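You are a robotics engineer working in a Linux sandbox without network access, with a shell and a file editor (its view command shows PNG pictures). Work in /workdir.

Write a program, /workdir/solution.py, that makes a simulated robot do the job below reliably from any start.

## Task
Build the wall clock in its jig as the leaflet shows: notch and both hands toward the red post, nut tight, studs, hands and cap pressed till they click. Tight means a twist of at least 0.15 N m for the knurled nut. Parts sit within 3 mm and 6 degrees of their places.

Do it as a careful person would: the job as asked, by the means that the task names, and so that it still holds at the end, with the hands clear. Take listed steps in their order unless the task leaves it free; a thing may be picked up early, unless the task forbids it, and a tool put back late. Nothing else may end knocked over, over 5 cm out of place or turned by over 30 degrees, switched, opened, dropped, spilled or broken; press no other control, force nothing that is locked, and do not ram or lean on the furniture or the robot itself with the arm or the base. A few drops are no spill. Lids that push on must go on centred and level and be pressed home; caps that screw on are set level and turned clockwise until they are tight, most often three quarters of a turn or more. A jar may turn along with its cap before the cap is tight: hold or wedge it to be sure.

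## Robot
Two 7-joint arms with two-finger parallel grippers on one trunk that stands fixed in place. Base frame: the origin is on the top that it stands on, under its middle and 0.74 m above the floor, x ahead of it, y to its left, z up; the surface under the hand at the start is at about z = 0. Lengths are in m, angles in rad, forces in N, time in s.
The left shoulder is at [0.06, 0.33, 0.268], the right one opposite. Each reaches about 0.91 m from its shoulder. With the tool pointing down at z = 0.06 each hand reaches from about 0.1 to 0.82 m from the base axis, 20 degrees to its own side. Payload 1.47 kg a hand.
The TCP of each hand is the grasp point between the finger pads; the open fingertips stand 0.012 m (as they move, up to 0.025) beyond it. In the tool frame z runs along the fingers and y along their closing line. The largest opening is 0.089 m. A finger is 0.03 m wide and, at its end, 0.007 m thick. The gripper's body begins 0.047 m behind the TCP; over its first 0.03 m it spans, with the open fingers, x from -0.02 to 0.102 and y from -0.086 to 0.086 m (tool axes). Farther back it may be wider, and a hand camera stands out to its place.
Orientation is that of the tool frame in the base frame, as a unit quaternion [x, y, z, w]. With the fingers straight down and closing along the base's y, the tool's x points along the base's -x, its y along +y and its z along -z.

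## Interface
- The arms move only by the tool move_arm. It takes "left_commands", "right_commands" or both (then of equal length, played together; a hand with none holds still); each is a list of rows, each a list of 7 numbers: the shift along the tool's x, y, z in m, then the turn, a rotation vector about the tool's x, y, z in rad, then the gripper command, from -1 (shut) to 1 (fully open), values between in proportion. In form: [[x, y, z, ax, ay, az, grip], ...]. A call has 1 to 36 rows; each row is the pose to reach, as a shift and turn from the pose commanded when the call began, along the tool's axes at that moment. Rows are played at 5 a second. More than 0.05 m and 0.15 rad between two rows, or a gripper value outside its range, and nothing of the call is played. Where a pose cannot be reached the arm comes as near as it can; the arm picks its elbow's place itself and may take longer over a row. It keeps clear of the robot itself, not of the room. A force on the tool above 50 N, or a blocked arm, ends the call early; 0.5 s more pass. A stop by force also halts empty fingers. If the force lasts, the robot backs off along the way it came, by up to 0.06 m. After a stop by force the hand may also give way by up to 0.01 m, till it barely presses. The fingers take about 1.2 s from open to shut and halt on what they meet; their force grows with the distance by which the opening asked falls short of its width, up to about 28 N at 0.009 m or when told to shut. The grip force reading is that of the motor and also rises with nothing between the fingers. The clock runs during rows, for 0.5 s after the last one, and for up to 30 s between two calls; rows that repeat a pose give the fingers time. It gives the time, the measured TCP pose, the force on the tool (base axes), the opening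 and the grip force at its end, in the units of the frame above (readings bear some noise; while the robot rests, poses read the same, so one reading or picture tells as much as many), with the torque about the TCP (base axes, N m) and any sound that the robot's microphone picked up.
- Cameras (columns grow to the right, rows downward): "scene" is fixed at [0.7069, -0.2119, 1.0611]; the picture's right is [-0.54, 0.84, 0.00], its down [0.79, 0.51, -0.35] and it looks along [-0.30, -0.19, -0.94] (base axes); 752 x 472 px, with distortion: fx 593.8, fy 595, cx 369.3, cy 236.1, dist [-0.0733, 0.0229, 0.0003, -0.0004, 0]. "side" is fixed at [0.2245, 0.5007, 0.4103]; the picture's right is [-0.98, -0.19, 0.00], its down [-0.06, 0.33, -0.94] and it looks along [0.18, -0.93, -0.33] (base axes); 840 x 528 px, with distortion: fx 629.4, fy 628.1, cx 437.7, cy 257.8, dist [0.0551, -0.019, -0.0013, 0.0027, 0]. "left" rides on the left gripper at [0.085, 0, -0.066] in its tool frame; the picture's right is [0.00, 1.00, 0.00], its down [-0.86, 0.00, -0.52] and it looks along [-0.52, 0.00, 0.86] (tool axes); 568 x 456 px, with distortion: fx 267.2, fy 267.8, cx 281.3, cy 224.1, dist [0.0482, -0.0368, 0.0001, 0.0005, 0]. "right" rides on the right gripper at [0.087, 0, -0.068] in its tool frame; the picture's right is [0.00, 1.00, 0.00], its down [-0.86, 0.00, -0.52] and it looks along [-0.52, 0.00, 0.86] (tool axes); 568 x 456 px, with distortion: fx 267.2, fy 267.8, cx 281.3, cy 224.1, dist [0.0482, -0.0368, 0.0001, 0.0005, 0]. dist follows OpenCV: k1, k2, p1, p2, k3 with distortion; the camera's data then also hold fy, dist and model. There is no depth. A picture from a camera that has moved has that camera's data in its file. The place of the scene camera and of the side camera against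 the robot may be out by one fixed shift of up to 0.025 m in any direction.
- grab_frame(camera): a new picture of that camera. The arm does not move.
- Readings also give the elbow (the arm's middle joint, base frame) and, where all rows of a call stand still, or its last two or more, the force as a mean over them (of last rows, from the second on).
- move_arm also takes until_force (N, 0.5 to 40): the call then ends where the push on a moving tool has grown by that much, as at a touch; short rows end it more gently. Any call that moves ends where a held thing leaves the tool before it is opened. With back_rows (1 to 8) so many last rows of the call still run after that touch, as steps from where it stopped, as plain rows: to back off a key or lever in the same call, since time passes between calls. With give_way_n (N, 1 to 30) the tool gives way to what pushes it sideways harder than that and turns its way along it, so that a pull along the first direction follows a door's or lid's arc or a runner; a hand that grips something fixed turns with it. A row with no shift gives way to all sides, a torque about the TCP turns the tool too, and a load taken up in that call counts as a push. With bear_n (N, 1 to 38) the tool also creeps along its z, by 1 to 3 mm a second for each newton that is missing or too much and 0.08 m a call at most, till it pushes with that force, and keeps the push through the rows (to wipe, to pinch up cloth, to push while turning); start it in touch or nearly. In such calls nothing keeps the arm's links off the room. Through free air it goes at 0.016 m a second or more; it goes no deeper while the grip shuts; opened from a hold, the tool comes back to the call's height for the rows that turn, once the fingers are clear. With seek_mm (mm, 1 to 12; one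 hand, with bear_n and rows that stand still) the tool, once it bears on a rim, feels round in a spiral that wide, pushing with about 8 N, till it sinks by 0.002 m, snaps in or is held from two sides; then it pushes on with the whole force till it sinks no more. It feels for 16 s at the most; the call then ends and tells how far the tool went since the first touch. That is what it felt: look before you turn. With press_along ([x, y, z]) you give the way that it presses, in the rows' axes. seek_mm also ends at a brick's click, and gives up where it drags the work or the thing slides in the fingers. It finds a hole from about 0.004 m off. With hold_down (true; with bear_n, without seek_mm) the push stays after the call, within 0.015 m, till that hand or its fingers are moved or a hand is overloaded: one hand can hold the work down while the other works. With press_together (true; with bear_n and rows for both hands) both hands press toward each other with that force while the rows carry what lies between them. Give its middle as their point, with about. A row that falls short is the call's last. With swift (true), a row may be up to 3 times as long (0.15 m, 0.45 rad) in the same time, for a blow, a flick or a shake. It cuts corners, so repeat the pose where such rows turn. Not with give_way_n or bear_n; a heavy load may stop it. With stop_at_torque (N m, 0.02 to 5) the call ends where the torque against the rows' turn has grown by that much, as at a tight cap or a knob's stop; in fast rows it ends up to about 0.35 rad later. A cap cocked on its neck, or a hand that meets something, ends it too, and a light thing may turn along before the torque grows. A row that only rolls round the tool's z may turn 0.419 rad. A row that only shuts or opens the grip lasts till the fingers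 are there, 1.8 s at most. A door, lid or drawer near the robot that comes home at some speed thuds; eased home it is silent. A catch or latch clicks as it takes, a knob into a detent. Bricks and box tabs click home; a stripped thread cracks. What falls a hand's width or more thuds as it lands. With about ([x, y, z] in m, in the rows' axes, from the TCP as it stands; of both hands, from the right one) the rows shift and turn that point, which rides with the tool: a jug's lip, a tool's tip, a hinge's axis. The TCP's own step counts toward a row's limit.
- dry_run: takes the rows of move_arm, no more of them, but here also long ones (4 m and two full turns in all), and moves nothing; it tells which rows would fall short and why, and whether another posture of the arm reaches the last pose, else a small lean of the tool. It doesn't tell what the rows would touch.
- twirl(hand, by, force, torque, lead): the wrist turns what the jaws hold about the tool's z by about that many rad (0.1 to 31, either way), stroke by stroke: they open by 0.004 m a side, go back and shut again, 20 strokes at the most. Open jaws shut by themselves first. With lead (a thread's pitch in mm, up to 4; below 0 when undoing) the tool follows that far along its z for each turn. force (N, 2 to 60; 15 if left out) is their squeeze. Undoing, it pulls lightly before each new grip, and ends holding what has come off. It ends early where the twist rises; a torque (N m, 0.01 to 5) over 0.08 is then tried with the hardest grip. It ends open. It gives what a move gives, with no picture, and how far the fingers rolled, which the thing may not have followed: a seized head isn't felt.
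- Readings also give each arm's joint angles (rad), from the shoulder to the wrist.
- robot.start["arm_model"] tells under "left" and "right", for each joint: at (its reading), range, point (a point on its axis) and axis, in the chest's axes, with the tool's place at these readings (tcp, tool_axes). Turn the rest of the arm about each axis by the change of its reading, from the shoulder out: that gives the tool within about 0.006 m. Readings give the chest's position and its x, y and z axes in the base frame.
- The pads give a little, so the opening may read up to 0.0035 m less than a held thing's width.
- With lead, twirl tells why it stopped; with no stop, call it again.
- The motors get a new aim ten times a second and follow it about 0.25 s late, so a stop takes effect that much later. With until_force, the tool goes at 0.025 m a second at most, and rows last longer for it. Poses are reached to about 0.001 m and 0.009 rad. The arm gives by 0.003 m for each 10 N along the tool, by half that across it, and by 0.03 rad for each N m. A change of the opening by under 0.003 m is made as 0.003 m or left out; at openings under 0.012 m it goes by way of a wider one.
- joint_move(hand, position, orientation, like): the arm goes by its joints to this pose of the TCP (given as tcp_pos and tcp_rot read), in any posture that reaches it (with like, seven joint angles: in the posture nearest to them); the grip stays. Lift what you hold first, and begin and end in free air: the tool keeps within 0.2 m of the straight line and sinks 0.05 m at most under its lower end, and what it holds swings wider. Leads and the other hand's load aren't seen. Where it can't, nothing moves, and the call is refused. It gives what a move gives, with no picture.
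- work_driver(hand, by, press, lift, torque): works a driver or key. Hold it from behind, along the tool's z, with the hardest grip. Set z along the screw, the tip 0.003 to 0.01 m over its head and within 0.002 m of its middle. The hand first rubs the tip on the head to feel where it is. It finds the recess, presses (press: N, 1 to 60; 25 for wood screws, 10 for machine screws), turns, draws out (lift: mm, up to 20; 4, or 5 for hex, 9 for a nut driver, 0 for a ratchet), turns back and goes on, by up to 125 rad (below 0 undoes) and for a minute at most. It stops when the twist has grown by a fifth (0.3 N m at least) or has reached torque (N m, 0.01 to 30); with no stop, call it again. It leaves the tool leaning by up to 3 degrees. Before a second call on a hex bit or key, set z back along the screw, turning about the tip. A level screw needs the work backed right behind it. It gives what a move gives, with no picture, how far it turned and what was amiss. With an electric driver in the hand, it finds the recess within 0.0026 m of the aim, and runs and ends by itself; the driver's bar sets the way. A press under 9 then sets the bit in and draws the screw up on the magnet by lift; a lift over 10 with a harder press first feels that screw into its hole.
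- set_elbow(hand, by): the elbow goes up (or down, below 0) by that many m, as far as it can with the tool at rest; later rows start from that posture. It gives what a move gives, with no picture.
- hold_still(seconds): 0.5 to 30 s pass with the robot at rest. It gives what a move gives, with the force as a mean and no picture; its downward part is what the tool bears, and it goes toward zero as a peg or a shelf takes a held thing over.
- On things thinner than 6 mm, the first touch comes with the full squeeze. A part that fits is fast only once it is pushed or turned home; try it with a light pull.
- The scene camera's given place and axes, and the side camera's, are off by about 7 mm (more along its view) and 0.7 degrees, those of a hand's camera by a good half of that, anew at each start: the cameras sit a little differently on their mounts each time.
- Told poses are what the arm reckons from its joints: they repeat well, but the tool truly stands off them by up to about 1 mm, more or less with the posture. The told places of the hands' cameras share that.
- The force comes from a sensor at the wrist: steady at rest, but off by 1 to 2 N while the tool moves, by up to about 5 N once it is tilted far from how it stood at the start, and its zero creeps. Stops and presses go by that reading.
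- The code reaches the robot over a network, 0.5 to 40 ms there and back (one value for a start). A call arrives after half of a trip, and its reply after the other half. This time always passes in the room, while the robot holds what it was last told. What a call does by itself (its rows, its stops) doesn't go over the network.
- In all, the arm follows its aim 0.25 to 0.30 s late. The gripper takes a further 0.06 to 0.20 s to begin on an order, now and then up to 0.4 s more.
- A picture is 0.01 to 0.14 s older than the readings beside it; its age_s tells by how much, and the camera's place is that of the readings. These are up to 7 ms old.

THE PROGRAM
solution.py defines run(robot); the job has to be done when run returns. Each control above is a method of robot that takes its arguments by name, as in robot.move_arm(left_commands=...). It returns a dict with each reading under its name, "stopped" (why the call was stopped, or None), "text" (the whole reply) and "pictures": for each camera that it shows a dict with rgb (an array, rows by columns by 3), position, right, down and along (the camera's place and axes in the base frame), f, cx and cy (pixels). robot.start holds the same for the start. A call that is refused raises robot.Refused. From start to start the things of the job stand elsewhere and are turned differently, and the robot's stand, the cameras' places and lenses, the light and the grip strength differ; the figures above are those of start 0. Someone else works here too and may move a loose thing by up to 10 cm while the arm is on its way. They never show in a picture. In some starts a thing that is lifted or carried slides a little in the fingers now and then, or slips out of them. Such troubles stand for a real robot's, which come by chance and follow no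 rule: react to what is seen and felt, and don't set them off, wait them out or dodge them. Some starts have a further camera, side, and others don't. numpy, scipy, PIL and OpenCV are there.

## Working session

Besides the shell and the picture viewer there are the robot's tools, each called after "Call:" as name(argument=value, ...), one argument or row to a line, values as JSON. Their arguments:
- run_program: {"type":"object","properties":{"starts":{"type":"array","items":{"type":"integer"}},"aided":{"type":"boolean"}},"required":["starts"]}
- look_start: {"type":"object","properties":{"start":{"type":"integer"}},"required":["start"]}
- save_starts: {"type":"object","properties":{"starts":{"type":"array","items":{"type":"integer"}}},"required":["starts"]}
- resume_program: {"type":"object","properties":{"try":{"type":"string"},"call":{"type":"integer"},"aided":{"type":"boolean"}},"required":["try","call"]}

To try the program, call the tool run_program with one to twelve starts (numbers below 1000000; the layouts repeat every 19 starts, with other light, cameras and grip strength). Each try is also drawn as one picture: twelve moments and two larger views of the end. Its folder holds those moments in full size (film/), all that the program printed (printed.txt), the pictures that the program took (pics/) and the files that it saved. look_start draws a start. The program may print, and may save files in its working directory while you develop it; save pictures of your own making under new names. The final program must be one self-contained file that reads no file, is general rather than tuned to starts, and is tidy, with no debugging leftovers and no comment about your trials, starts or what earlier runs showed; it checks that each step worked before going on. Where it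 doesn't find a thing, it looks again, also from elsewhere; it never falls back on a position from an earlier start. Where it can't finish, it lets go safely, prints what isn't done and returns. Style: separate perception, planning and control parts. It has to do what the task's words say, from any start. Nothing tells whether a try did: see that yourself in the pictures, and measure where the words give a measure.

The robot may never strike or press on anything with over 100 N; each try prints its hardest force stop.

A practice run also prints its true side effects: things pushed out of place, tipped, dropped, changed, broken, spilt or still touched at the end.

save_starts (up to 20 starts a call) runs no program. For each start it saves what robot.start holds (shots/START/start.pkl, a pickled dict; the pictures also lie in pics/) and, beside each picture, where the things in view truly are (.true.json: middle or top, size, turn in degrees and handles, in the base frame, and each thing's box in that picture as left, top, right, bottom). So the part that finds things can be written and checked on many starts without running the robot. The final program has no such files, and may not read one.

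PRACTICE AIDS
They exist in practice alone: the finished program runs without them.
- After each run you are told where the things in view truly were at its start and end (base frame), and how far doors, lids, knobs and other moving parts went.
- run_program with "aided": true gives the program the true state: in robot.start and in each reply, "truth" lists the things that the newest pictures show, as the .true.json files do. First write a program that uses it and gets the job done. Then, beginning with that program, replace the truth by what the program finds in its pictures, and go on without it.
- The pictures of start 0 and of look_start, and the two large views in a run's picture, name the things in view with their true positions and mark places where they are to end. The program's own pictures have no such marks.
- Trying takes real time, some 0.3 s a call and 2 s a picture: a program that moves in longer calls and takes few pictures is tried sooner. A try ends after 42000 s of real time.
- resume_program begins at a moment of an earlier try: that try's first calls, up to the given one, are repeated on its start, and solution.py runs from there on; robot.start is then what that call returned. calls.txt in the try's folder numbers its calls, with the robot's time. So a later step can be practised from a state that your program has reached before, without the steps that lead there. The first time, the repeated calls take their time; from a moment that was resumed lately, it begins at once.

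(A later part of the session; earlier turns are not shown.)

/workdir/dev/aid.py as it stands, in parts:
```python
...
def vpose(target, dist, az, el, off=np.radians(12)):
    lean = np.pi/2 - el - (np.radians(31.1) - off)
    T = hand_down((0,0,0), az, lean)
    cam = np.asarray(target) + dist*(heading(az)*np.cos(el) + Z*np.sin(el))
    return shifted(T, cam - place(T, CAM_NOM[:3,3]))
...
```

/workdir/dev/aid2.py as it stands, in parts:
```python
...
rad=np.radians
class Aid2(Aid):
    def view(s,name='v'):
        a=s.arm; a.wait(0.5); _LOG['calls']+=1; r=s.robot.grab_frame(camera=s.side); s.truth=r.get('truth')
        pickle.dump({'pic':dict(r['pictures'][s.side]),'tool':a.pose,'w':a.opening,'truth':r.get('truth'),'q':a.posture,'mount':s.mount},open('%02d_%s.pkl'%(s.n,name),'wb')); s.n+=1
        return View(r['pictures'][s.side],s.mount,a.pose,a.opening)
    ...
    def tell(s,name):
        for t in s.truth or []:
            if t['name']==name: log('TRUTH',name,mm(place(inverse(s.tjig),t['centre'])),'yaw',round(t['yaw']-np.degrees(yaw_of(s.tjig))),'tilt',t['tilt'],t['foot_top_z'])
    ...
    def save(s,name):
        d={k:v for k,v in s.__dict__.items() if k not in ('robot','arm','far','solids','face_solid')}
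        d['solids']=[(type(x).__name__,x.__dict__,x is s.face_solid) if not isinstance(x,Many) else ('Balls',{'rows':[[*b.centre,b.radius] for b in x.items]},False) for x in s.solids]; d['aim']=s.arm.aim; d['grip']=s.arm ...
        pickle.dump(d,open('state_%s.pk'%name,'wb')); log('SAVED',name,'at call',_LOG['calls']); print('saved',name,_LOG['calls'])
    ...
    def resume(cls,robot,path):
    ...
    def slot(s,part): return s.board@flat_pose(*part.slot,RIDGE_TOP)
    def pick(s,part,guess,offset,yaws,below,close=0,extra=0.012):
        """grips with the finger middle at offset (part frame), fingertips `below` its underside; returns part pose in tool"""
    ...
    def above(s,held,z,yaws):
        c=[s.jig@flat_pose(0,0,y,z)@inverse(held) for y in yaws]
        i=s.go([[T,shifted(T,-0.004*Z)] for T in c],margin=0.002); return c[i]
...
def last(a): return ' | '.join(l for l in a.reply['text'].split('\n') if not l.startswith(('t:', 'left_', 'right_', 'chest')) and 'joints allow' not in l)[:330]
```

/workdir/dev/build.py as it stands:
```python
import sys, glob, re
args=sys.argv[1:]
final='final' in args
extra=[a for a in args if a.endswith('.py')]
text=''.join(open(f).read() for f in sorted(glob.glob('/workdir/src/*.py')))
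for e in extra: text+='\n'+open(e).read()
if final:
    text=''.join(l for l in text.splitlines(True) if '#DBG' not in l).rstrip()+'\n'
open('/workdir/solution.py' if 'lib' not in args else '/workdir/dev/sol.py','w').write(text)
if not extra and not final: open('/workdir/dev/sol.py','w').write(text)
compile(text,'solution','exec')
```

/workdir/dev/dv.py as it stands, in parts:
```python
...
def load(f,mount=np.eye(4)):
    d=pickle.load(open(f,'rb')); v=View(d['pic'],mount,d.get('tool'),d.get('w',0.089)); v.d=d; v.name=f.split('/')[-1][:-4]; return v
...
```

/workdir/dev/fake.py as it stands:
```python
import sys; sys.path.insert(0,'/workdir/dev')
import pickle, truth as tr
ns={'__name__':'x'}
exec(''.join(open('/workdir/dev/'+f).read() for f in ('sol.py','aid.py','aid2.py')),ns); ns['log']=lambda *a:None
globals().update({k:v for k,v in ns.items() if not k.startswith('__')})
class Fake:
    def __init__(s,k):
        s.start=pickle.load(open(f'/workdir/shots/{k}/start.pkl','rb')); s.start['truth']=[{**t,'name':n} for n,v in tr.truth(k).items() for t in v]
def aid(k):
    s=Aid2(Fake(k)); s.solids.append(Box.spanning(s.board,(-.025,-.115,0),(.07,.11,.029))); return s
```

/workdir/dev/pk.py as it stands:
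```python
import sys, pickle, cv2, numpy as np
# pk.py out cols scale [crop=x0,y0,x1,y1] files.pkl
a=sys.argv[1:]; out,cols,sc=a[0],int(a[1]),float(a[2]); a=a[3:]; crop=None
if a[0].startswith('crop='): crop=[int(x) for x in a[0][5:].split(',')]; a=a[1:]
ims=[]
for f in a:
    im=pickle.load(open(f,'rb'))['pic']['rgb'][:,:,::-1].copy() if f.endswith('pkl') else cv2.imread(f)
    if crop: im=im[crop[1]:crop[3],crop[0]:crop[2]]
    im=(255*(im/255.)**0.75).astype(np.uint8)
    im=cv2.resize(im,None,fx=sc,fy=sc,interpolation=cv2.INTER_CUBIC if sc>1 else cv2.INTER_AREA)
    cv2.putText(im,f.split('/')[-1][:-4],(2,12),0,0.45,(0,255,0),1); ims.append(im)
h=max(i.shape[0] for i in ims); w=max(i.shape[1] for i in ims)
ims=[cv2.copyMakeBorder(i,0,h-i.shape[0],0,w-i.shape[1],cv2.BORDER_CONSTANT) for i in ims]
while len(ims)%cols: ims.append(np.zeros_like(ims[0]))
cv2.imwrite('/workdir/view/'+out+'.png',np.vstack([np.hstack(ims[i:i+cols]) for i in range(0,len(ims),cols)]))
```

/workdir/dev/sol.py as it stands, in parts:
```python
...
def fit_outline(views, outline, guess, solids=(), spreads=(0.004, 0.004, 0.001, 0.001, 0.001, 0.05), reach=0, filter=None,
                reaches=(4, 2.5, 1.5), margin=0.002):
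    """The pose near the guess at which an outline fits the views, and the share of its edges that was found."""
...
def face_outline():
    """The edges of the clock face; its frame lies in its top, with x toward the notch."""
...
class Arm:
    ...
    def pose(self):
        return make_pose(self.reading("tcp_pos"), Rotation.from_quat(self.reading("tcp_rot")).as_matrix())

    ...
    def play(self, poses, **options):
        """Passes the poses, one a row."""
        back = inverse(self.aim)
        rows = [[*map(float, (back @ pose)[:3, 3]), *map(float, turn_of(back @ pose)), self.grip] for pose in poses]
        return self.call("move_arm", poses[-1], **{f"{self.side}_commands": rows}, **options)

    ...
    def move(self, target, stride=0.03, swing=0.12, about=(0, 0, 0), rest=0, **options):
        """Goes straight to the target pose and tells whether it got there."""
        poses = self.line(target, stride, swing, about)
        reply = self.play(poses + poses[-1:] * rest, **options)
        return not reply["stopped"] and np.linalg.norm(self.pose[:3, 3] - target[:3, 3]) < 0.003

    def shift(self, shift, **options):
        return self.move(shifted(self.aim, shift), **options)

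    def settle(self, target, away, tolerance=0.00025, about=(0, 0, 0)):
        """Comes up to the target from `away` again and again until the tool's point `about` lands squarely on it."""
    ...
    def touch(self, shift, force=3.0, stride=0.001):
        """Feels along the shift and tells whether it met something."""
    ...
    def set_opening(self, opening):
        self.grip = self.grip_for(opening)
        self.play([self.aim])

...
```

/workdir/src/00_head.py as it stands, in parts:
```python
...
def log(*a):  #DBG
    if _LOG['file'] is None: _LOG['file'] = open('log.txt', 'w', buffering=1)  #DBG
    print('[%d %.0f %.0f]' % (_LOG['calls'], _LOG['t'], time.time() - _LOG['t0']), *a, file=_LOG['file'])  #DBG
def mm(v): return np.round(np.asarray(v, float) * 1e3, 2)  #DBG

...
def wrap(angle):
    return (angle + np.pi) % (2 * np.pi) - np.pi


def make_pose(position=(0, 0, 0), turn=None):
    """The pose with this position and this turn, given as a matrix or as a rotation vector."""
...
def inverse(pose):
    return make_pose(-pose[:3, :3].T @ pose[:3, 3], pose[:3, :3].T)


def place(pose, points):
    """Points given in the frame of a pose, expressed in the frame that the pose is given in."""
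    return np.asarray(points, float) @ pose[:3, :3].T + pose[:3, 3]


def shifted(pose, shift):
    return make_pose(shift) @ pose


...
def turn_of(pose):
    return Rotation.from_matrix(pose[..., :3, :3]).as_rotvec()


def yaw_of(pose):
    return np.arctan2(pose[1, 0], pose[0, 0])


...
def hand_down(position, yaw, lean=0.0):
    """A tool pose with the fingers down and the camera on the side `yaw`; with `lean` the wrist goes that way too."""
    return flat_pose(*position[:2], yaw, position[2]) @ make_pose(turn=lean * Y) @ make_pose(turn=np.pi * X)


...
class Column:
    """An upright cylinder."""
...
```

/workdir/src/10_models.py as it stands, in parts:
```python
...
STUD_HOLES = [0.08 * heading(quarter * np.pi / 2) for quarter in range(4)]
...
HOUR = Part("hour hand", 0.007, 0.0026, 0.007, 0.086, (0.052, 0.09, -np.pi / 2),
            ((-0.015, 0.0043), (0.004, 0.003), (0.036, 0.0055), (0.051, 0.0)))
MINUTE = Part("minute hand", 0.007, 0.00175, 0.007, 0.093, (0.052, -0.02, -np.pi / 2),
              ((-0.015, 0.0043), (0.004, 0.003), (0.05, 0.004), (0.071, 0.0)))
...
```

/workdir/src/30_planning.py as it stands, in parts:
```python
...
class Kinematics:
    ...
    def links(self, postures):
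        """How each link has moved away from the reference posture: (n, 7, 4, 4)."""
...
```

```bash
cd /workdir; python3 dev/pk.py a 3 0.9 runs/016_start0/10{3,4,5}_*.pkl runs/016_start0/110_in.pkl runs/016_start0/111_rel.pkl runs/016_start0/112_after.pkl; grep -n '' runs/016_start0/log.txt | sed -n '28,110p' | cut -c1-260
```

```text
28:[312 492 367]     hold_still {'seconds': 0.5} p [ 535.6 -323.7  108.3]  F [-1.1 -0.2  0.8] w 11.8 
29:[313 492 367] TRUTH hour stud [-191.63 -256.68    6.  ] yaw 18 tilt 92 [0.0, 0.012]
30:[313 492 367] TRUTH hour stud [ 86.27 -96.17   6.  ] yaw 286 tilt 92 [0.0, 0.012]
31:[313 492 367] TRUTH hour stud [-107.48  -12.73   94.  ] yaw 198 tilt 2 [0.086, 0.102]
32:[313 492 367] TRUTH hour stud [ 129.4  -161.93    6.  ] yaw 84 tilt 92 [0.0, 0.012]
33:[313 492 367] dial2 [ 0.45 -0.93  0.21] [-0.028   0.097   0.0312] 0.9121621621621622 2 28.0
34:[314 494 368]     move_arm  p [ 525.4 -352.7  105.5]  F [-1.  -0.4  1.1] w 11.8 
35:[315 494 369]     hold_still {'seconds': 0.5} p [ 525.5 -352.3  105.5]  F [-1.2 -0.3  1.1] w 11.8 
36:[315 494 369] SAVED stud_over at call 315
37:[316 496 370]     move_arm  p [ 525.4 -352.3   97.5]  F [-1.2 -0.2  0.8] w 11.8 
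38:[317 497 372]     move_arm  p [ 525.9 -352.1   97.9]  F [-1.  -0.2  0.8] w 11.8 
39:[318 500 376]     move_arm {'until_force': 2.5} p [ 526.  -351.9   89.2] OFF [ 2.16  0.21 -0.22] 0.001 F [-0.9 -0.4  1.8] w 11.8 stopped in row 11 (right hand): the force on the tool changed by as much as was asked; the commanded pose now lies on the row's 
40:[318 500 376] OFFSET 0 0 [-0.25 -0.18  0.16] ose now lies on the row's line, as far along as the tool got
41:[319 501 379]     hold_still {'seconds': 0.5} p [ 526.  -351.9   89.2]  F [-0.9 -0.1  1.9] w 11.8 
42:[321 502 381]     move_arm  p [ 525.8 -351.8   96.7]  F [-1.  -0.2  0.9] w 11.8 
43:[322 503 382]     move_arm  p [ 524.7 -352.8   97.6]  F [-0.8 -0.4  0.9] w 11.8 
44:[323 504 384]     move_arm  p [ 525.1 -352.9   98.1]  F [-1.  -0.2  0.6] w 11.8 
45:[324 507 388]     move_arm {'until_force': 2.5} p [ 525.5 -352.    91.2] OFF [ 4.16  0.07 -1.16] 0.001 F [0.  2.1 0.7] w 11.8 stopped in row 10 (right hand): the force on the tool changed by as much as was asked; the commanded pose now lies on the row's lin
46:[324 507 388] OFFSET 0.0012 0 [ 0.17 -0.46  2.16] ose now lies on the row's line, as far along as the tool got
47:[325 508 390]     hold_still {'seconds': 0.5} p [ 525.4 -352.5   91.5]  F [-0.1  1.4  1.5] w 11.8 
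48:[327 509 392]     move_arm  p [ 525.3 -353.2   99.6]  F [-1.1 -0.4  0.7] w 11.8 
49:[328 510 393]     move_arm  p [ 526.6 -351.1   98.3]  F [-1.1  0.   0.9] w 11.8 
50:[329 511 394]     move_arm  p [ 526.8 -351.    98.3]  F [-1.  -0.3  1.1] w 11.8 
51:[330 512 395]     move_arm  p [ 526.9 -350.8   98.1]  F [-1.3 -0.3  0.8] w 11.8 
52:[331 513 396]     move_arm  p [ 527.  -351.9   97.5]  F [-1.  -0.4  1. ] w 11.8 
53:[332 514 397]     move_arm  p [ 526.7 -351.    98.1]  F [-0.9 -0.3  0.9] w 11.8 
54:[333 517 402]     move_arm {'until_force': 2.5} p [ 526.7 -351.1   88.9] OFF [ 1.86  0.17 -0.42] 0.001 F [-1.  -0.2  1.8] w 11.8 stopped in row 11 (right hand): the force on the tool changed by as much as was asked; the commanded pose now lies on the row's 
55:[333 517 402] OFFSET -0.0012 0 [-1.31 -0.25 -0.14] ose now lies on the row's line, as far along as the tool got
56:[334 518 405]     hold_still {'seconds': 0.5} p [ 526.7 -351.1   88.9]  F [-1.1 -0.2  1.7] w 11.8 
57:[336 520 407]     move_arm  p [ 526.2 -351.2   96.6]  F [-0.9 -0.5  0.8] w 11.8 
58:[337 521 409]     move_arm  p [ 526.6 -352.6   98.3]  F [-1.2 -0.4  0.9] w 11.8 
59:[338 522 410]     move_arm  p [ 527. -353.   98.]  F [-1.  -0.4  0.9] w 11.8 
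60:[339 525 415]     move_arm {'until_force': 2.5} p [ 527.  -352.5   89.1] OFF [ 2.06  0.06 -0.71] 0.001 F [-1.   0.   1.8] w 11.8 stopped in row 11 (right hand): the force on the tool changed by as much as was asked; the commanded pose now lies on the row's 
61:[339 525 415] OFFSET 0 0.0012 [-0.52  0.95  0.06] ose now lies on the row's line, as far along as the tool got
62:[340 526 418]     hold_still {'seconds': 0.5} p [ 527.  -352.5   89.1]  F [-1.1  0.2  1.8] w 11.8 
63:[342 527 420]     move_arm  p [ 527.  -352.7   97. ]  F [-1.3 -0.3  0.5] w 11.8 
64:[343 528 421]     move_arm  p [ 525.3 -351.    98. ]  F [-0.9 -0.6  1. ] w 11.8 
65:[344 529 422]     move_arm  p [ 525.4 -351.    97.8]  F [-1.  -0.2  0.9] w 11.8 
66:[345 530 423]     move_arm  p [ 524.8 -351.5   97.9]  F [-1.  -0.1  0.7] w 11.8 
67:[346 531 424]     move_arm  p [ 525.1 -351.4   97.9]  F [-1.1 -0.3  0.7] w 11.8 
68:[347 534 428]     move_arm {'until_force': 2.5} p [ 525.2 -351.8   92.2] OFF [ 5.16 -0.23  0.19] 0.001 F [-0.9 -0.4  0.9] w 11.8 stopped in row 9 (right hand): the force on the tool changed by as much as was asked; the commanded pose now lies on the row's l
69:[347 534 428] OFFSET 0 -0.0012 [ 0.24 -0.82  3.16] ose now lies on the row's line, as far along as the tool got
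70:[348 535 430]     hold_still {'seconds': 0.5} p [ 525.3 -351.7   92.3]  F [-1.  -0.3  0.9] w 11.8 
71:[350 536 432]     move_arm  p [ 525.1 -351.2  100.5]  F [-0.9 -0.1  0.9] w 11.8 
72:[351 537 433]     move_arm  p [ 525.8 -351.7   97.8]  F [-1.2 -0.1  0.9] w 11.8 
73:[352 538 434]     move_arm  p [ 526.1 -351.6   98.2]  F [-1.1 -0.3  0.8] w 11.8 
74:[353 539 436]     move_arm  p [ 526.1 -352.9   97.9]  F [-1.2 -0.2  0.6] w 11.8 
75:[354 540 437]     move_arm  p [ 525.6 -351.6   98. ]  F [-1.1 -0.2  0.8] w 11.8 
76:[355 542 438]     move_arm  p [ 526.1 -352.8   98. ]  F [-1.   0.   0.7] w 11.8 
77:[356 543 439]     move_arm  p [ 525.7 -351.9   98.5]  F [-0.9 -0.3  0.9] w 11.8 
78:[357 546 444]     move_arm {'until_force': 2.5} p [ 525.9 -351.8   89. ] OFF [ 1.96  0.15 -0.46] 0.001 F [-0.9 -0.1  2. ] w 11.8 stopped in row 11 (right hand): the force on the tool changed by as much as was asked; the commanded pose now lies on the row's 
79:[357 546 444] OFFSET 0 0 [-0.25 -0.32 -0.04] ose now lies on the row's line, as far along as the tool got
80:[358 547 446]     hold_still {'seconds': 0.5} p [ 525.9 -351.8   89. ]  F [-1.1 -0.2  1.8] w 11.8 
81:[359 547 447] TRUTH hour stud [-191.63 -256.68    6.  ] yaw 18 tilt 92 [0.0, 0.012]
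82:[359 547 447] TRUTH hour stud [ 86.27 -96.17   6.  ] yaw 286 tilt 92 [0.0, 0.012]
83:[359 547 447] TRUTH hour stud [-80.61   0.    75.  ] yaw 198 tilt 2 [0.067, 0.083]
84:[359 547 447] TRUTH hour stud [ 129.4  -161.93    6.  ] yaw 84 tilt 92 [0.0, 0.012]
85:[360 548 449]     move_arm  p [ 525.9 -351.8   89. ]  F [-1.2 -0.3  0.9] w 20.5 
86:[361 549 450]     hold_still {'seconds': 0.5} p [ 525.9 -351.8   89. ]  F [-1.  0.  1.] w 20.5 
87:[362 549 450] TRUTH hour stud [-191.63 -256.68    6.  ] yaw 18 tilt 92 [0.0, 0.012]
88:[362 549 450] TRUTH hour stud [ 86.27 -96.17   6.  ] yaw 286 tilt 92 [0.0, 0.012]
89:[362 549 450] TRUTH hour stud [-80.61   0.    75.  ] yaw 198 tilt 0 [0.067, 0.083]
90:[362 549 450] TRUTH hour stud [ 129.4  -161.93    6.  ] yaw 84 tilt 92 [0.0, 0.012]
91:[363 550 451]     move_arm  p [ 525.7 -351.7  128.7]  F [-1.1 -0.3  0.8] w 20.5 
92:[364 551 451]     hold_still {'seconds': 0.5} p [ 526.  -351.7  128.5]  F [-0.9 -0.2  0.8] w 20.5 
93:[365 551 452] TRUTH hour stud [-191.63 -256.68    6.  ] yaw 18 tilt 92 [0.0, 0.012]
94:[365 551 452] TRUTH hour stud [ 86.27 -96.17   6.  ] yaw 286 tilt 92 [0.0, 0.012]
95:[365 551 452] TRUTH hour stud [-80.61   0.    75.  ] yaw 198 tilt 0 [0.067, 0.083]
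96:[365 551 452] TRUTH hour stud [ 129.4  -161.93    6.  ] yaw 84 tilt 92 [0.0, 0.012]
97:[366 552 452]     hold_still {'seconds': 0.5} p [ 525.9 -351.7  128.5]  F [-1.  -0.3  0.8] w 20.5 
98:[366 552 452] SAVED stud_set at call 366
```

View /workdir/view/a.png

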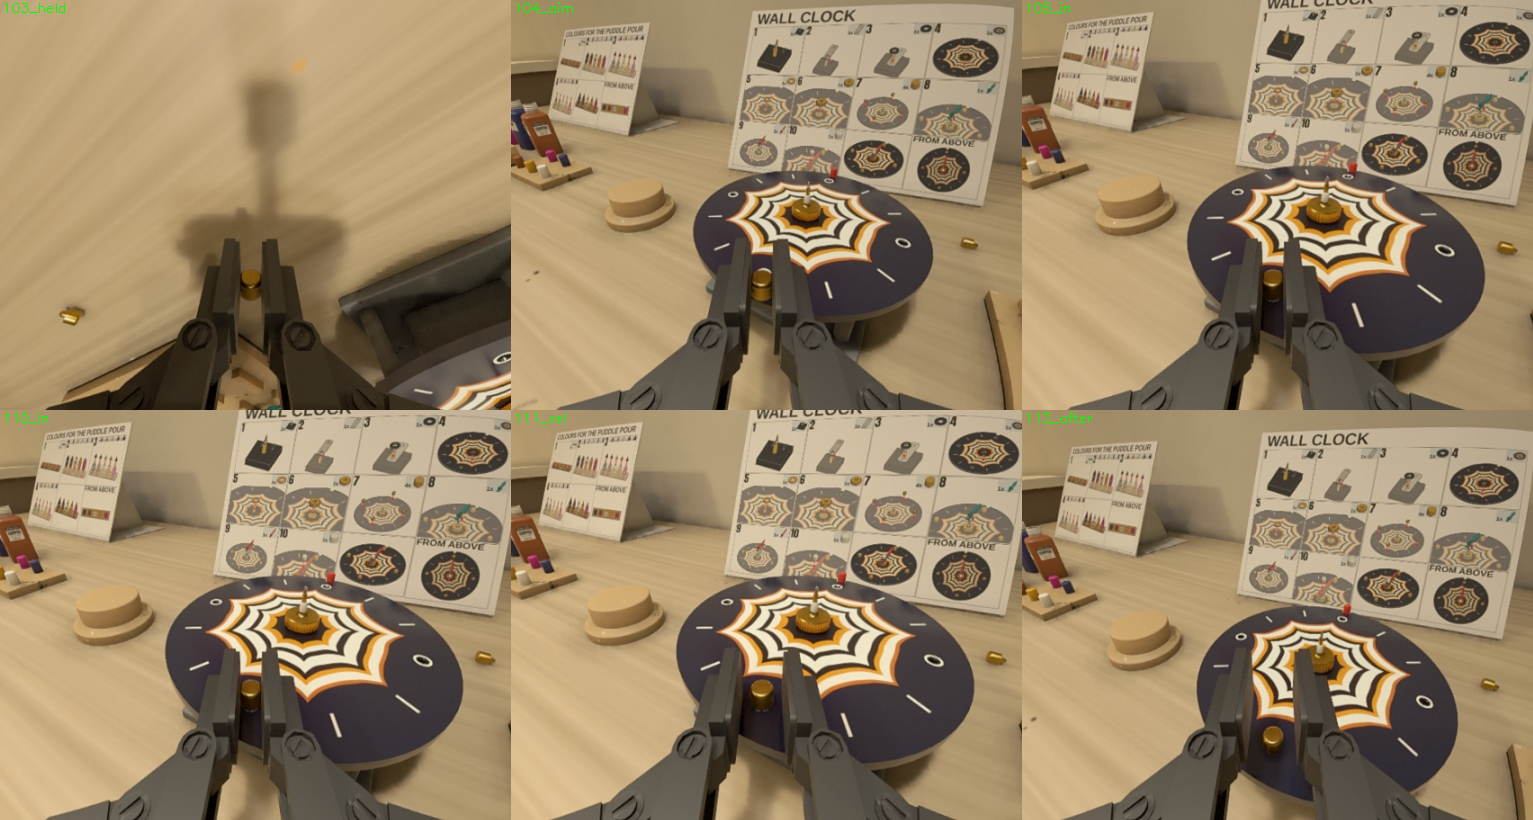

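View /workdir/start0/pics/000_scene.png

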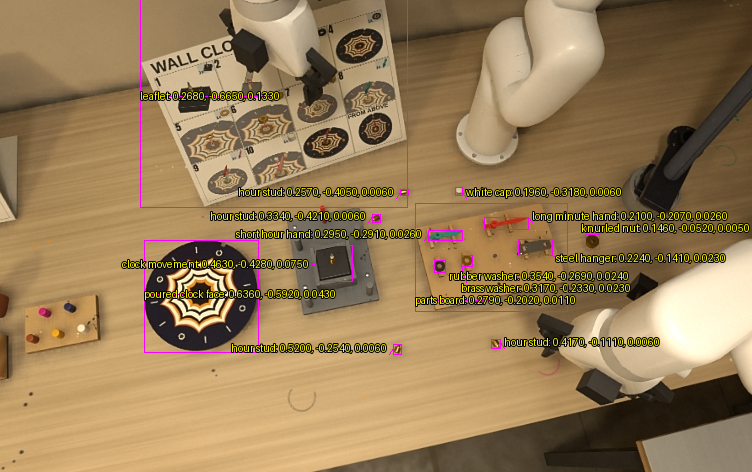

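```bash
cd /workdir
cat > dev/e12.py <<'E'
def ramp(s,steps,name):
    a=s.arm
    for f in steps:
        a.play([a.aim]*5,bear_n=f); log('PRESS',name,f,'z',mm(a.pose[2,3]),'F',a.force,last(a))
def go(robot):
    s=Aid2.resume(robot,'/workdir/runs/016_start0/state_stud_set.pk'); a=s.arm; s.n=100; J=yaw_of(s.jig)
    s.solids.append(Column(s.jig[:2,3],0.1,0.06,0.072))
    a.shift(0.05*Z)
    s.go([vpose(s.jig[:3,3]+.07*Z,0.2,az,rad(80)) for az in rad(np.arange(0,360,45))],margin=0.01); v=s.view('dial')
    D,sup=fit_outline([v],face_outline(),s.dial,reach=4); log('dial',mm(place(inverse(s.jig),D[:3,3])),np.degrees(turn_of(inverse(s.jig)@D)),sup)
    a.set_opening(0.024); yaws=rad(np.arange(0,360,30))
    g=lambda k,y,h: hand_down(place(D,STUD_HOLES[k])+(h+0.0252)*Z,y)
    i=s.go([[g(2,y,0.03),g(2,y,0.004),g(0,y,0.03)] for y in yaws],margin=0.001); y=yaws[i]; s.view('pre')
    a.settle(g(2,y,0.014),0.005*Z); a.move(g(2,y,0.003),stride=.002,until_force=3); a.set_opening(0); log('grip',mm(a.opening)); a.shift(0.03*Z,stride=.005); s.view('held'); s.tell('hour stud')
    a.move(g(0,y,0.035)); s.view('aim'); a.settle(g(0,y,0.012),0.005*Z); a.touch(-0.012*Z,2.5,0.001); log('IN',mm(a.pose[:3,3]-g(0,y,0.003)[:3,3])); s.view('in'); s.tell('hour stud'); s.save('stud_in')
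    ramp(s,(4,8,12,16,20,25,30),'stud'); s.view('pressed'); s.tell('hour stud'); s.tell('poured clock face')
    a.set_opening(0.024); a.shift(0.03*Z); s.view('after'); s.tell('hour stud'); s.tell('poured clock face')
    # hands
    for part in (HOUR,MINUTE):
        a.shift(0.05*Z)
        held=s.pick(part,s.slot(part),0.0,[0,np.pi],-0.001)
        log('opening',mm(a.opening)); a.shift(0.08*Z)
        T=s.above(held,0.112,[0]); v=s.view('over')
        D2,sup=fit_outline([v],face_outline(),D,reach=4,spreads=(.002,.002,.001,.003,.003,.005)); log('dial2',mm(place(inverse(D),D2[:3,3])),sup)
        a.settle(shifted(T,-0.004*Z),0.005*Z,about=held[:3,3]); a.touch(-0.03*Z,2.5,0.001); log('STOP',part.name,mm(place(inverse(s.jig),place(a.pose,held[:3,3])))); s.view('in'); s.tell('short hour hand'); s.tell('long minute hand'); s.save(part.name[:4]+'_in')
        ramp(s,(4,8,12,16,20,25,30),part.name); log('AT',mm(place(inverse(s.jig),place(a.pose,held[:3,3])))); s.view('pressed'); s.tell('short hour hand'); s.tell('long minute hand')
        a.set_opening(0.024); a.shift(0.04*Z); s.view('after'); s.tell('short hour hand'); s.tell('long minute hand')
    s.save('hands_done')
    c=np.array(s.T['white cap'][0]['centre']); vs=[]; used=None; azs=rad(np.arange(0,360,30)); a.shift(0.05*Z)
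    for k in range(2):
        A=[z for z in azs if used is None or 1.0<abs(wrap(z-used))<2.2]
        i=s.go([vpose(c,0.14,z,rad(62)) for z in A],margin=0.008); used=A[i]; vs.append(s.view('cap')); s.tell('white cap')
    c=np.array([t for t in s.truth if t['name']=='white cap'][0]['centre']); P=make_pose(c*[1,1,0])
    g=lambda y,h: hand_down(c*[1,1,0]+(h+0.0252)*Z,y)
    i=s.go([[g(y,0.03),g(y,0.003)] for y in yaws],margin=0.001); y=yaws[i]; s.view('pre'); a.move(g(y,0.003),stride=.002,until_force=3); a.set_opening(0); log('grip',mm(a.opening))
    held=inverse(a.pose)@P; held[1,3]=0; a.shift(0.04*Z); s.view('held'); a.shift(0.08*Z)
    T=s.above(held,0.112,yaws); s.view('over'); a.settle(shifted(T,-0.004*Z),0.005*Z,about=held[:3,3]); a.touch(-0.015*Z,2.5,0.001); log('STOP cap',mm(place(inverse(s.jig),place(a.pose,held[:3,3])))); s.view('in'); s.tell('white cap'); s.save('cap_in')
    ramp(s,(4,8,12,16,20,25,30),'cap'); s.view('pressed'); s.tell('white cap'); a.set_opening(0.024); a.shift(0.04*Z); s.view('after'); s.tell('white cap')
E
python3 dev/build.py dev/aid.py dev/aid2.py dev/e12.py
```

```text
(no output)
```

Call:
resume_program(
  try="016_start0",
  call=366,
  aided=true,
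)

```text
start 0: the program ran to its end; ended at 641 s after 78 calls; force stops 0; side effects: none; picture: runs/017_start0/film.png
truly, at the start (base frame, m): steel hanger middle [0.224, -0.141, 0.023], turned 45.0 degrees; rubber washer middle [0.354, -0.269, 0.024], turned 135.0 degrees; poured clock face middle [0.636, -0.592, 0.043], turned 104.0 degrees; brass washer middle [0.317, -0.233, 0.023], turned 135.0 degrees; knurled nut middle [0.146, -0.052, 0.005], turned 89.0 degrees; hour stud middle [0.417, -0.111, 0.006], turned -117.0 degrees; hour stud middle [0.334, -0.421, 0.006], turned 151.0 degrees; hour stud middle [0.52, -0.254, 0.006], turned 13.0 degrees; hour stud middle [0.257, -0.405, 0.006], turned -51.0 degrees; short hour hand middle [0.295, -0.291, 0.026], turned 45.0 degrees; long minute hand middle [0.21, -0.207, 0.026], turned 45.0 degrees; white cap middle [0.196, -0.318, 0.006], turned 131.0 degrees; leaflet middle [0.268, -0.665, 0.133], turned 144.0 degrees; clock movement middle [0.463, -0.428, 0.075], turned 135.0 degrees; parts board middle [0.279, -0.202, 0.011], turned 135.0 degrees
truly, at the end (base frame, m): poured clock face middle [0.464, -0.428, 0.068], turned 135.0 degrees; knurled nut middle [0.464, -0.428, 0.078], turned -12.0 degrees; hour stud middle [0.417, -0.111, 0.006], turned -117.0 degrees; hour stud middle [0.334, -0.421, 0.006], turned 151.0 degrees; hour stud middle [0.417, -0.48, 0.078], turned 67.0 degrees; hour stud middle [0.257, -0.405, 0.006], turned -51.0 degrees; short hour hand middle [0.452, -0.439, 0.089], turned 134.0 degrees; long minute hand middle [0.21, -0.207, 0.026], turned 45.0 degrees; white cap middle [0.196, -0.318, 0.006], turned 131.0 degrees; clock movement middle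 [0.464, -0.428, 0.075], turned 135.0 degrees; drying stand middle [0.636, -0.592, 0.02], turned 104.0 degrees; leaflet middle [0.268, -0.665, 0.133], turned 144.0 degrees; parts board middle [0.279, -0.202, 0.011], turned 135.0 degrees
saved stud_in 392
saved hour_in 429
EXC
```

```bash
cd /workdir; cut -c1-330 runs/017_start0/log.txt | grep -v 'hold_still\|joint_move' | grep -v 'TRUTH hour stud \[\(-191\| 86\| 129\)'
```

```text
[367 553 108]     move_arm  p [ 525.7 -352.2  178.4]  F [-1.1 -0.3  0.9] w 20.5 
[371 557 112] dial [-0.05  0.17 72.3 ] [ 0.0177 -0.0059  0.0652] 0.7718120805369127
[372 559 113]     move_arm  p [ 492.6 -399.7  187.1]  F [-0.3 -0.1  0.3] w 24.3 
[376 563 116]     move_arm  p [ 521.5 -370.5  111.2]  F [-0.1  0.1  0.2] w 24.3 
[377 564 117]     move_arm  p [ 520.9 -371.4  111.6]  F [-0.3 -0.1  0.2] w 24.3 
[378 565 117]     move_arm  p [ 521.3 -370.1  112. ]  F [-0.2  0.1 -0.1] w 24.3 
[379 566 118]     move_arm  p [ 521.  -370.6  111.8]  F [-0.3  0.1  0.2] w 24.3 
[380 568 119]     move_arm {'until_force': 3} p [ 521.1 -370.8  100.6]  F [-0.1  0.   0.2] w 24.3 
[381 569 121]     move_arm  p [ 521.  -370.7  100.5]  F [-0.1  0.4  0.3] w 11.8 
[381 569 121] grip 11.8
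[382 571 124]     move_arm  p [ 520.8 -370.5  130.3]  F [-0.1  0.5  0. ] w 11.8 
[384 572 125] TRUTH hour stud [-79.9    0.71 105.  ] yaw 198 tilt 1 [0.097, 0.113]
[385 574 128]     move_arm  p [ 407.4 -484.4  132.4]  F [-0.3  0.2  0.1] w 11.8 
[388 576 131]     move_arm  p [ 408.2 -484.6  109.3]  F [-0.3  0.3 -0.1] w 11.8 
[389 577 132]     move_arm  p [ 408.4 -484.2  109.4]  F [-0.4 -0.1  0. ] w 11.8 
[390 580 136]     move_arm {'until_force': 2.5} p [ 409.  -484.3   99.6] OFF [-0.49 -0.44 -2.09] 0.005 F [ 0.6 -0.5  0.7] w 11.8 stopped in row 12 (right hand): the force on the tool changed by as much as was asked; the commanded pose now lies on the row's line, as far along as the tool got
[390 580 136] IN [ 0.69 -0.02 -0.91]
[392 581 139] TRUTH hour stud [71.42  3.54 76.  ] yaw 201 tilt 56 [0.066, 0.087]
[392 581 139] SAVED stud_in at call 392
[393 582 143]     move_arm {'bear_n': 4} p [ 408.9 -484.2   99.6]  F [1.  0.3 3.2] w 11.8 
[393 582 143] PRESS stud 4 z 99.6 F [1.  0.3 3.2] 
[394 584 147]     move_arm {'bear_n': 8} p [ 408.9 -484.3   99.6]  F [0.  0.6 5.7] w 11.8 
[394 584 147] PRESS stud 8 z 99.6 F [0.  0.6 5.7] 
[395 586 152]     move_arm {'bear_n': 12} p [ 409.  -484.3   99.6]  F [-2.8  1.7 12.3] w 11.8 
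[395 586 152] PRESS stud 12 z 99.6 F [-2.8  1.7 12.3] 
[396 587 156]     move_arm {'bear_n': 16} p [ 409.1 -484.4   99.5]  F [-4.2  2.  15. ] w 12.2 
[396 587 156] PRESS stud 16 z 99.5 F [-4.2  2.  15. ] 
[397 589 161]     move_arm {'bear_n': 20} p [ 409.2 -484.5   99.1]  F [-6.6  2.7 18.9] w 12.2 
[397 589 161] PRESS stud 20 z 99.1 F [-6.6  2.7 18.9] 
[398 590 170]     move_arm {'bear_n': 25} p [ 409.8 -484.7   96.8] OFF [-0.98 -1.19  2.8 ] 0.014 F [-10.1   4.   27. ] w 12.2 
[398 590 170] PRESS stud 25 z 96.8 F [-10.1   4.   27. ] 
[399 592 182]     move_arm {'bear_n': 30} p [ 409.8 -484.8   96.8]  F [-11.4   4.4  29.3] w 12.2 
[399 592 182] PRESS stud 30 z 96.8 F [-11.4   4.4  29.3] 
[401 593 190] TRUTH hour stud [70.71  4.24 77.  ] yaw 200 tilt 55 [0.066, 0.087]
[401 593 190] TRUTH poured clock face [ 0.71  0.71 73.  ] yaw 270 tilt 5 [0.062, 0.085]
[402 595 199]     move_arm  p [ 409.5 -484.6   97.6]  F [-0.4  0.1  0.3] w 24.3 
[403 596 201]     move_arm  p [ 408.3 -484.2  113.6] OFF [ 1.21  1.18 13.19] 0.016 F [-0.6  0.3  0.1] w 24.3 
[405 597 203] TRUTH hour stud [70.    3.54 78.  ] yaw 202 tilt 51 [0.066, 0.089]
[405 597 203] TRUTH poured clock face [-0.71  0.71 68.  ] yaw 270 tilt 0 [0.065, 0.071]
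[406 598 203]     move_arm  p [ 408.8 -484.1  163.8]  F [-0.1  0.3  0.1] w 24.3 
[407 598 204]     move_arm  p [ 408.6 -484.1  163.6]  F [0.  0.2 0.1] w 24.3 
[409 602 207]     move_arm  p [ 272.2 -267.1   98.7]  F [-0.1  0.1  0.3] w 24.3 
[412 604 209]     move_arm  p [ 308.2 -301.5   69.2]  F [0.  0.2 0.3] w 24.3 
[414 605 210] fit hour hand [-0.21  0.64 -0.09] 0.9549180327868853
[415 606 211]     move_arm  p [ 307.1 -302.3   53.8]  F [-0.2  0.4  0.1] w 24.3 
[416 607 212]     move_arm {'until_force': 4} p [ 307.2 -302.1   49.1]  F [-0.3  0.2  0.3] w 24.3 
[417 608 213]     move_arm  p [ 307.2 -302.1   49.1]  F [0.  0.1 0.2] w 14.1 
[418 609 215] held [ 0.6  -0.07 26.56]
[419 610 216]     move_arm  p [ 307.1 -302.1   78.4]  F [-0.2  0.6 -0.1] w 14.1 
[421 611 217] inhand [-0.38 -0.26 26.79] [-0.0176  0.3327 -0.1585] 0.868421052631579
[421 611 217] opening 14.1
[422 612 218]     move_arm  p [ 307.3 -302.4  158.7]  F [-0.1  0.   0.1] w 14.1 
[425 616 223] dial2 [-0.04  0.08  0.23] 0.7185430463576159
[426 617 224]     move_arm  p [ 464.1 -427.8  134.5]  F [-0.1  0.2  0.1] w 14.1 
[427 622 233]     move_arm {'until_force': 2.5} p [ 464.  -428.2  113.7] OFF [-0.39  0.14 -9.14] 0.006 F [-0.5  0.1  0.7] w 14.1 stopped in row 23 (right hand): the force on the tool changed by as much as was asked; the commanded pose now lies on the row's line, as far along as the tool got
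[427 622 233] STOP hour hand [ 0.45  0.15 87.14]
[429 623 236] TRUTH short hour hand [16.26  0.71 90.  ] yaw 270 tilt 0 [0.086, 0.094]
[429 623 236] TRUTH long minute hand [  22.63 -335.17   26.  ] yaw 180 tilt 0 [0.022, 0.029]
[429 623 236] SAVED hour_in at call 429
[430 625 240]     move_arm {'bear_n': 4} p [ 464.3 -428.2  113.6]  F [-1.9  0.6  4.6] w 14.1 
[430 625 240] PRESS hour hand 4 z 113.6 F [-1.9  0.6  4.6] 
[431 626 245]     move_arm {'bear_n': 8} p [ 464.4 -428.1  113.5]  F [-3.5  0.9  7. ] w 14.1 
[431 626 245] PRESS hour hand 8 z 113.5 F [-3.5  0.9  7. ] 
[432 628 249]     move_arm {'bear_n': 12} p [ 464.5 -428.   113.4]  F [-5.8  1.6 11.4] w 14.1 
[432 628 249] PRESS hour hand 12 z 113.4 F [-5.8  1.6 11.4] 
[433 629 254]     move_arm {'bear_n': 16} p [ 464.7 -427.6  113.2]  F [-8.1  2.1 15.7] w 14.1 
[433 629 254] PRESS hour hand 16 z 113.2 F [-8.1  2.1 15.7] 
[434 631 258]     move_arm {'bear_n': 20} p [ 464.5 -427.8  112.1] OFF [0.26 0.21 1.6 ] 0.007 F [-9.8  2.6 20. ] w 14.1 heard: snap
[434 631 258] PRESS hour hand 20 z 112.1 F [-9.8  2.6 20. ] heard: snap
[435 632 263]     move_arm {'bear_n': 25} p [ 464.8 -427.5  111. ]  F [-10.    3.9  23.3] w 14.1 
[435 632 263] PRESS hour hand 25 z 111.0 F [-10.    3.9  23.3] 
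[436 634 269]     move_arm {'bear_n': 30} p [ 465.3 -427.2  107.9] OFF [1.02 0.15 4.19] 0.007 F [-13.9   5.   29.9] w 14.1 
[436 634 269] PRESS hour hand 30 z 107.9 F [-13.9   5.   29.9] 
[436 634 269] AT [-1.23  0.38 81.34]
[438 635 274] TRUTH short hour hand [16.26  0.71 89.  ] yaw 270 tilt 0 [0.085, 0.093]
[438 635 274] TRUTH long minute hand [  22.63 -335.17   26.  ] yaw 180 tilt 0 [0.022, 0.029]
[439 637 279]     move_arm  p [ 464.9 -427.   107.1]  F [-0.1  0.2  0.5] w 23.6 
[440 638 281]     move_arm  p [ 464.1 -428.2  133.5] OFF [-1.52 -0.16 14.4 ] 0.003 F [0.  0.2 0.3] w 23.6 
[442 639 282] TRUTH short hour hand [15.56  0.   89.  ] yaw 269 tilt 0 [0.085, 0.093]
[442 639 282] TRUTH long minute hand [  22.63 -335.17   26.  ] yaw 180 tilt 0 [0.022, 0.029]
[443 640 283]     move_arm  p [ 463.2 -427.9  183.3]  F [-0.1  0.   0.2] w 23.6 
[444 641 284]     move_arm  p [ 463.6 -428.1  183.4]  F [-0.2  0.1  0.3] w 27.0 
[444 641 284] NO WAY
[444 641 284] Traceback (most recent call last):
  File "solution.py", line 1132, in run
    try: go(robot)
         ~~^^^^^^^
  File "solution.py", line 1162, in go
    held=s.pick(part,s.slot(part),0.0,[0,np.pi],-0.001)
  File "solution.py", line 1118, in pick
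    i=s.go([[g(guess,y,0.05),g(guess,y,0.012)] for y in yaws],margin=0.0005); y=yaws[i]
                                                                                ~~~~^^^
TypeError: list indices must be integers or slices, not NoneType
```

```bash
cd /workdir; ls runs/017_start0/*.pkl | tr '\n' ' '; python3 dev/pk.py a 5 1.4 crop=180,190,390,400 runs/017_start0/1{01,02,03,04,05,06,09,10,11,12}_*.pkl; grep 'hold_still' runs/017_start0/log.txt | tail -12 | cut -c1-200; sed -n '399,406p' runs/017_start0/calls.txt | cut -c1-200
```

```text
runs/017_start0/100_dial.pkl runs/017_start0/101_pre.pkl runs/017_start0/102_held.pkl runs/017_start0/103_aim.pkl runs/017_start0/104_in.pkl runs/017_start0/105_pressed.pkl runs/017_start0/106_after.pkl runs/017_start0/107_pre.pkl runs/017_start0/108_pre.pkl runs/017_start0/109_held.pkl runs/017_start0/110_over.pkl runs/017_start0/111_in.pkl runs/017_start0/112_pressed.pkl runs/017_start0/113_after.pkl [386 575 129]     hold_still {'seconds': 0.5} p [ 408.2 -484.2  132.4]  F [0.  0.  0.1] w 11.8 
[391 581 139]     hold_still {'seconds': 0.5} p [ 409.  -484.3   99.6]  F [0.1 0.1 0.7] w 11.8 
[400 593 190]     hold_still {'seconds': 0.5} p [ 409.8 -484.8   96.8]  F [-11.4   4.2  29.4] w 12.2 
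[404 597 202]     hold_still {'seconds': 0.5} p [ 408.8 -484.3  113.8]  F [-0.1  0.1  0.1] w 24.3 
[410 603 208]     hold_still {'seconds': 0.5} p [ 272.5 -267.1   98.8]  F [ 0.1  0.2 -0.1] w 24.3 
[413 605 210]     hold_still {'seconds': 0.5} p [ 308.  -301.4   69.2]  F [-0.1  0.1  0. ] w 24.3 
[418 609 215]     hold_still {'seconds': 0.5} p [ 307.2 -302.1   49.1]  F [-0.3  0.1  0. ] w 14.1 
[420 611 217]     hold_still {'seconds': 0.5} p [ 307.3 -302.2   78.7]  F [-0.1 -0.2  0. ] w 14.1 
[424 616 222]     hold_still {'seconds': 0.5} p [ 464.2 -427.8  138.7]  F [-0.3  0.1  0.2] w 14.1 
[428 623 235]     hold_still {'seconds': 0.5} p [ 464.  -428.2  113.7]  F [-0.3  0.2  0.5] w 14.1 
[437 635 273]     hold_still {'seconds': 0.5} p [ 465.3 -427.2  107.9]  F [-14.1   4.9  29.9] w 14.1 
[441 639 281]     hold_still {'seconds': 0.5} p [ 464.  -428.1  133.4]  F [-0.4  0.3  0.1] w 23.6 
399 591.8 s move_arm
400 592.8 s hold_still
401 592.8 s grab_frame
402 594.9 s move_arm
403 595.7 s move_arm
404 596.7 s hold_still
405 596.7 s grab_frame
406 597.6 s move_arm
```

View /workdir/view/a.png

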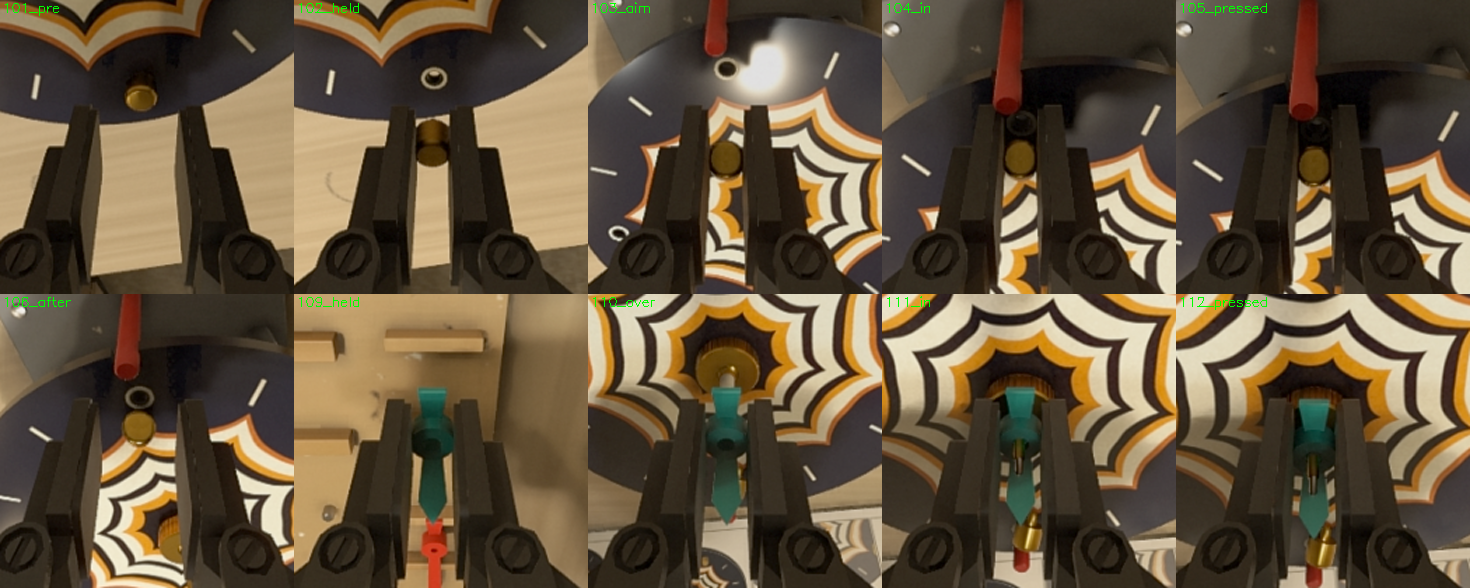

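```bash
cd /workdir
cat > dev/t6.py <<'E'
from fake import *
s=aid(0); K=s.arm.kinematics
def jac(q):
    L=K.links(q)[0]; T=L[6]@K.tool; tip=place(T,(0,0,.025))
    ax=np.einsum('jab,jb->ja',L[:,:3,:3],K.axes); pt=np.einsum('jab,jb->ja',L[:,:3,:3],K.points)+L[:,:3,3]
    return np.cross(ax,tip-pt).T
for f,F in (('105_pressed',(-11.4,4.2,29.4)),('112_pressed',(-14.1,4.9,29.9))):
    q=pickle.load(open(f'/workdir/runs/017_start0/{f}.pkl','rb'))['q']; J=jac(q)
    print(q); print(J)
    for k in ([1]*7,[1,1,1,1,.5,.5,.5],[1,1,1,1,.25,.25,.25],[1,1,.5,.5,.25,.25,.25]):
        C=J@np.diag(1/np.array(k,float))@J.T; d=C@F; print(k,d/d[2]*13.5, 13.5e-3/d[2],'slant',C[:,2]/C[2,2])
E
cd dev; python3 t6.py
```

```text
[-0.227 -0.07  -0.197  2.543  0.     0.661  2.187]
[[ 0.1549 -0.1914  0.1514 -0.447   0.0439 -0.2469 -0.    ]
 [ 0.35    0.0442  0.3358  0.2068  0.0974  0.1125  0.    ]
 [-0.     -0.3759  0.005  -0.3505  0.0014 -0.0777  0.    ]]
[1, 1, 1, 1, 1, 1, 1] [ 9.4105 -3.8233 13.5   ] 0.002868037868287647 slant [ 0.92   -0.3552  1.    ]
[1, 1, 1, 1, 0.5, 0.5, 0.5] [ 8.8402 -3.5725 13.5   ] 0.0029163709888982013 slant [ 0.9696 -0.3786  1.    ]
[1, 1, 1, 1, 0.25, 0.25, 0.25] [ 7.6401 -3.0447 13.5   ] 0.003018094849657169 slant [ 1.0625 -0.4223  1.    ]
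[1, 1, 0.5, 0.5, 0.25, 0.25, 0.25] [10.0145 -4.4207 13.5   ] 0.0022524721836607296 slant [ 1.1278 -0.4683  1.    ]
[-0.278  0.014  0.044  2.407 -0.003  0.721 -1.019]
[[ 0.0969 -0.1786  0.0976 -0.465   0.0281 -0.2646  0.    ]
 [ 0.4053  0.051   0.4077  0.1111  0.1191  0.0623 -0.    ]
 [-0.     -0.4163  0.0003 -0.3601 -0.0002 -0.0759  0.    ]]
[1, 1, 1, 1, 1, 1, 1] [ 8.0058 -0.6764 13.5   ] 0.002587958417124602 slant [ 0.8483 -0.2133  1.    ]
[1, 1, 1, 1, 0.5, 0.5, 0.5] [ 6.9889 -0.3443 13.5   ] 0.0026562472488838155 slant [ 0.8966 -0.2245  1.    ]
[1, 1, 1, 1, 0.25, 0.25, 0.25] [ 4.7852  0.3756 13.5   ] 0.0028042389643470806 slant [ 0.988  -0.2458  1.    ]
[1, 1, 0.5, 0.5, 0.25, 0.25, 0.25] [ 7.6425 -0.0373 13.5   ] 0.0022005158784460755 slant [ 1.0743 -0.2634  1.    ]
```

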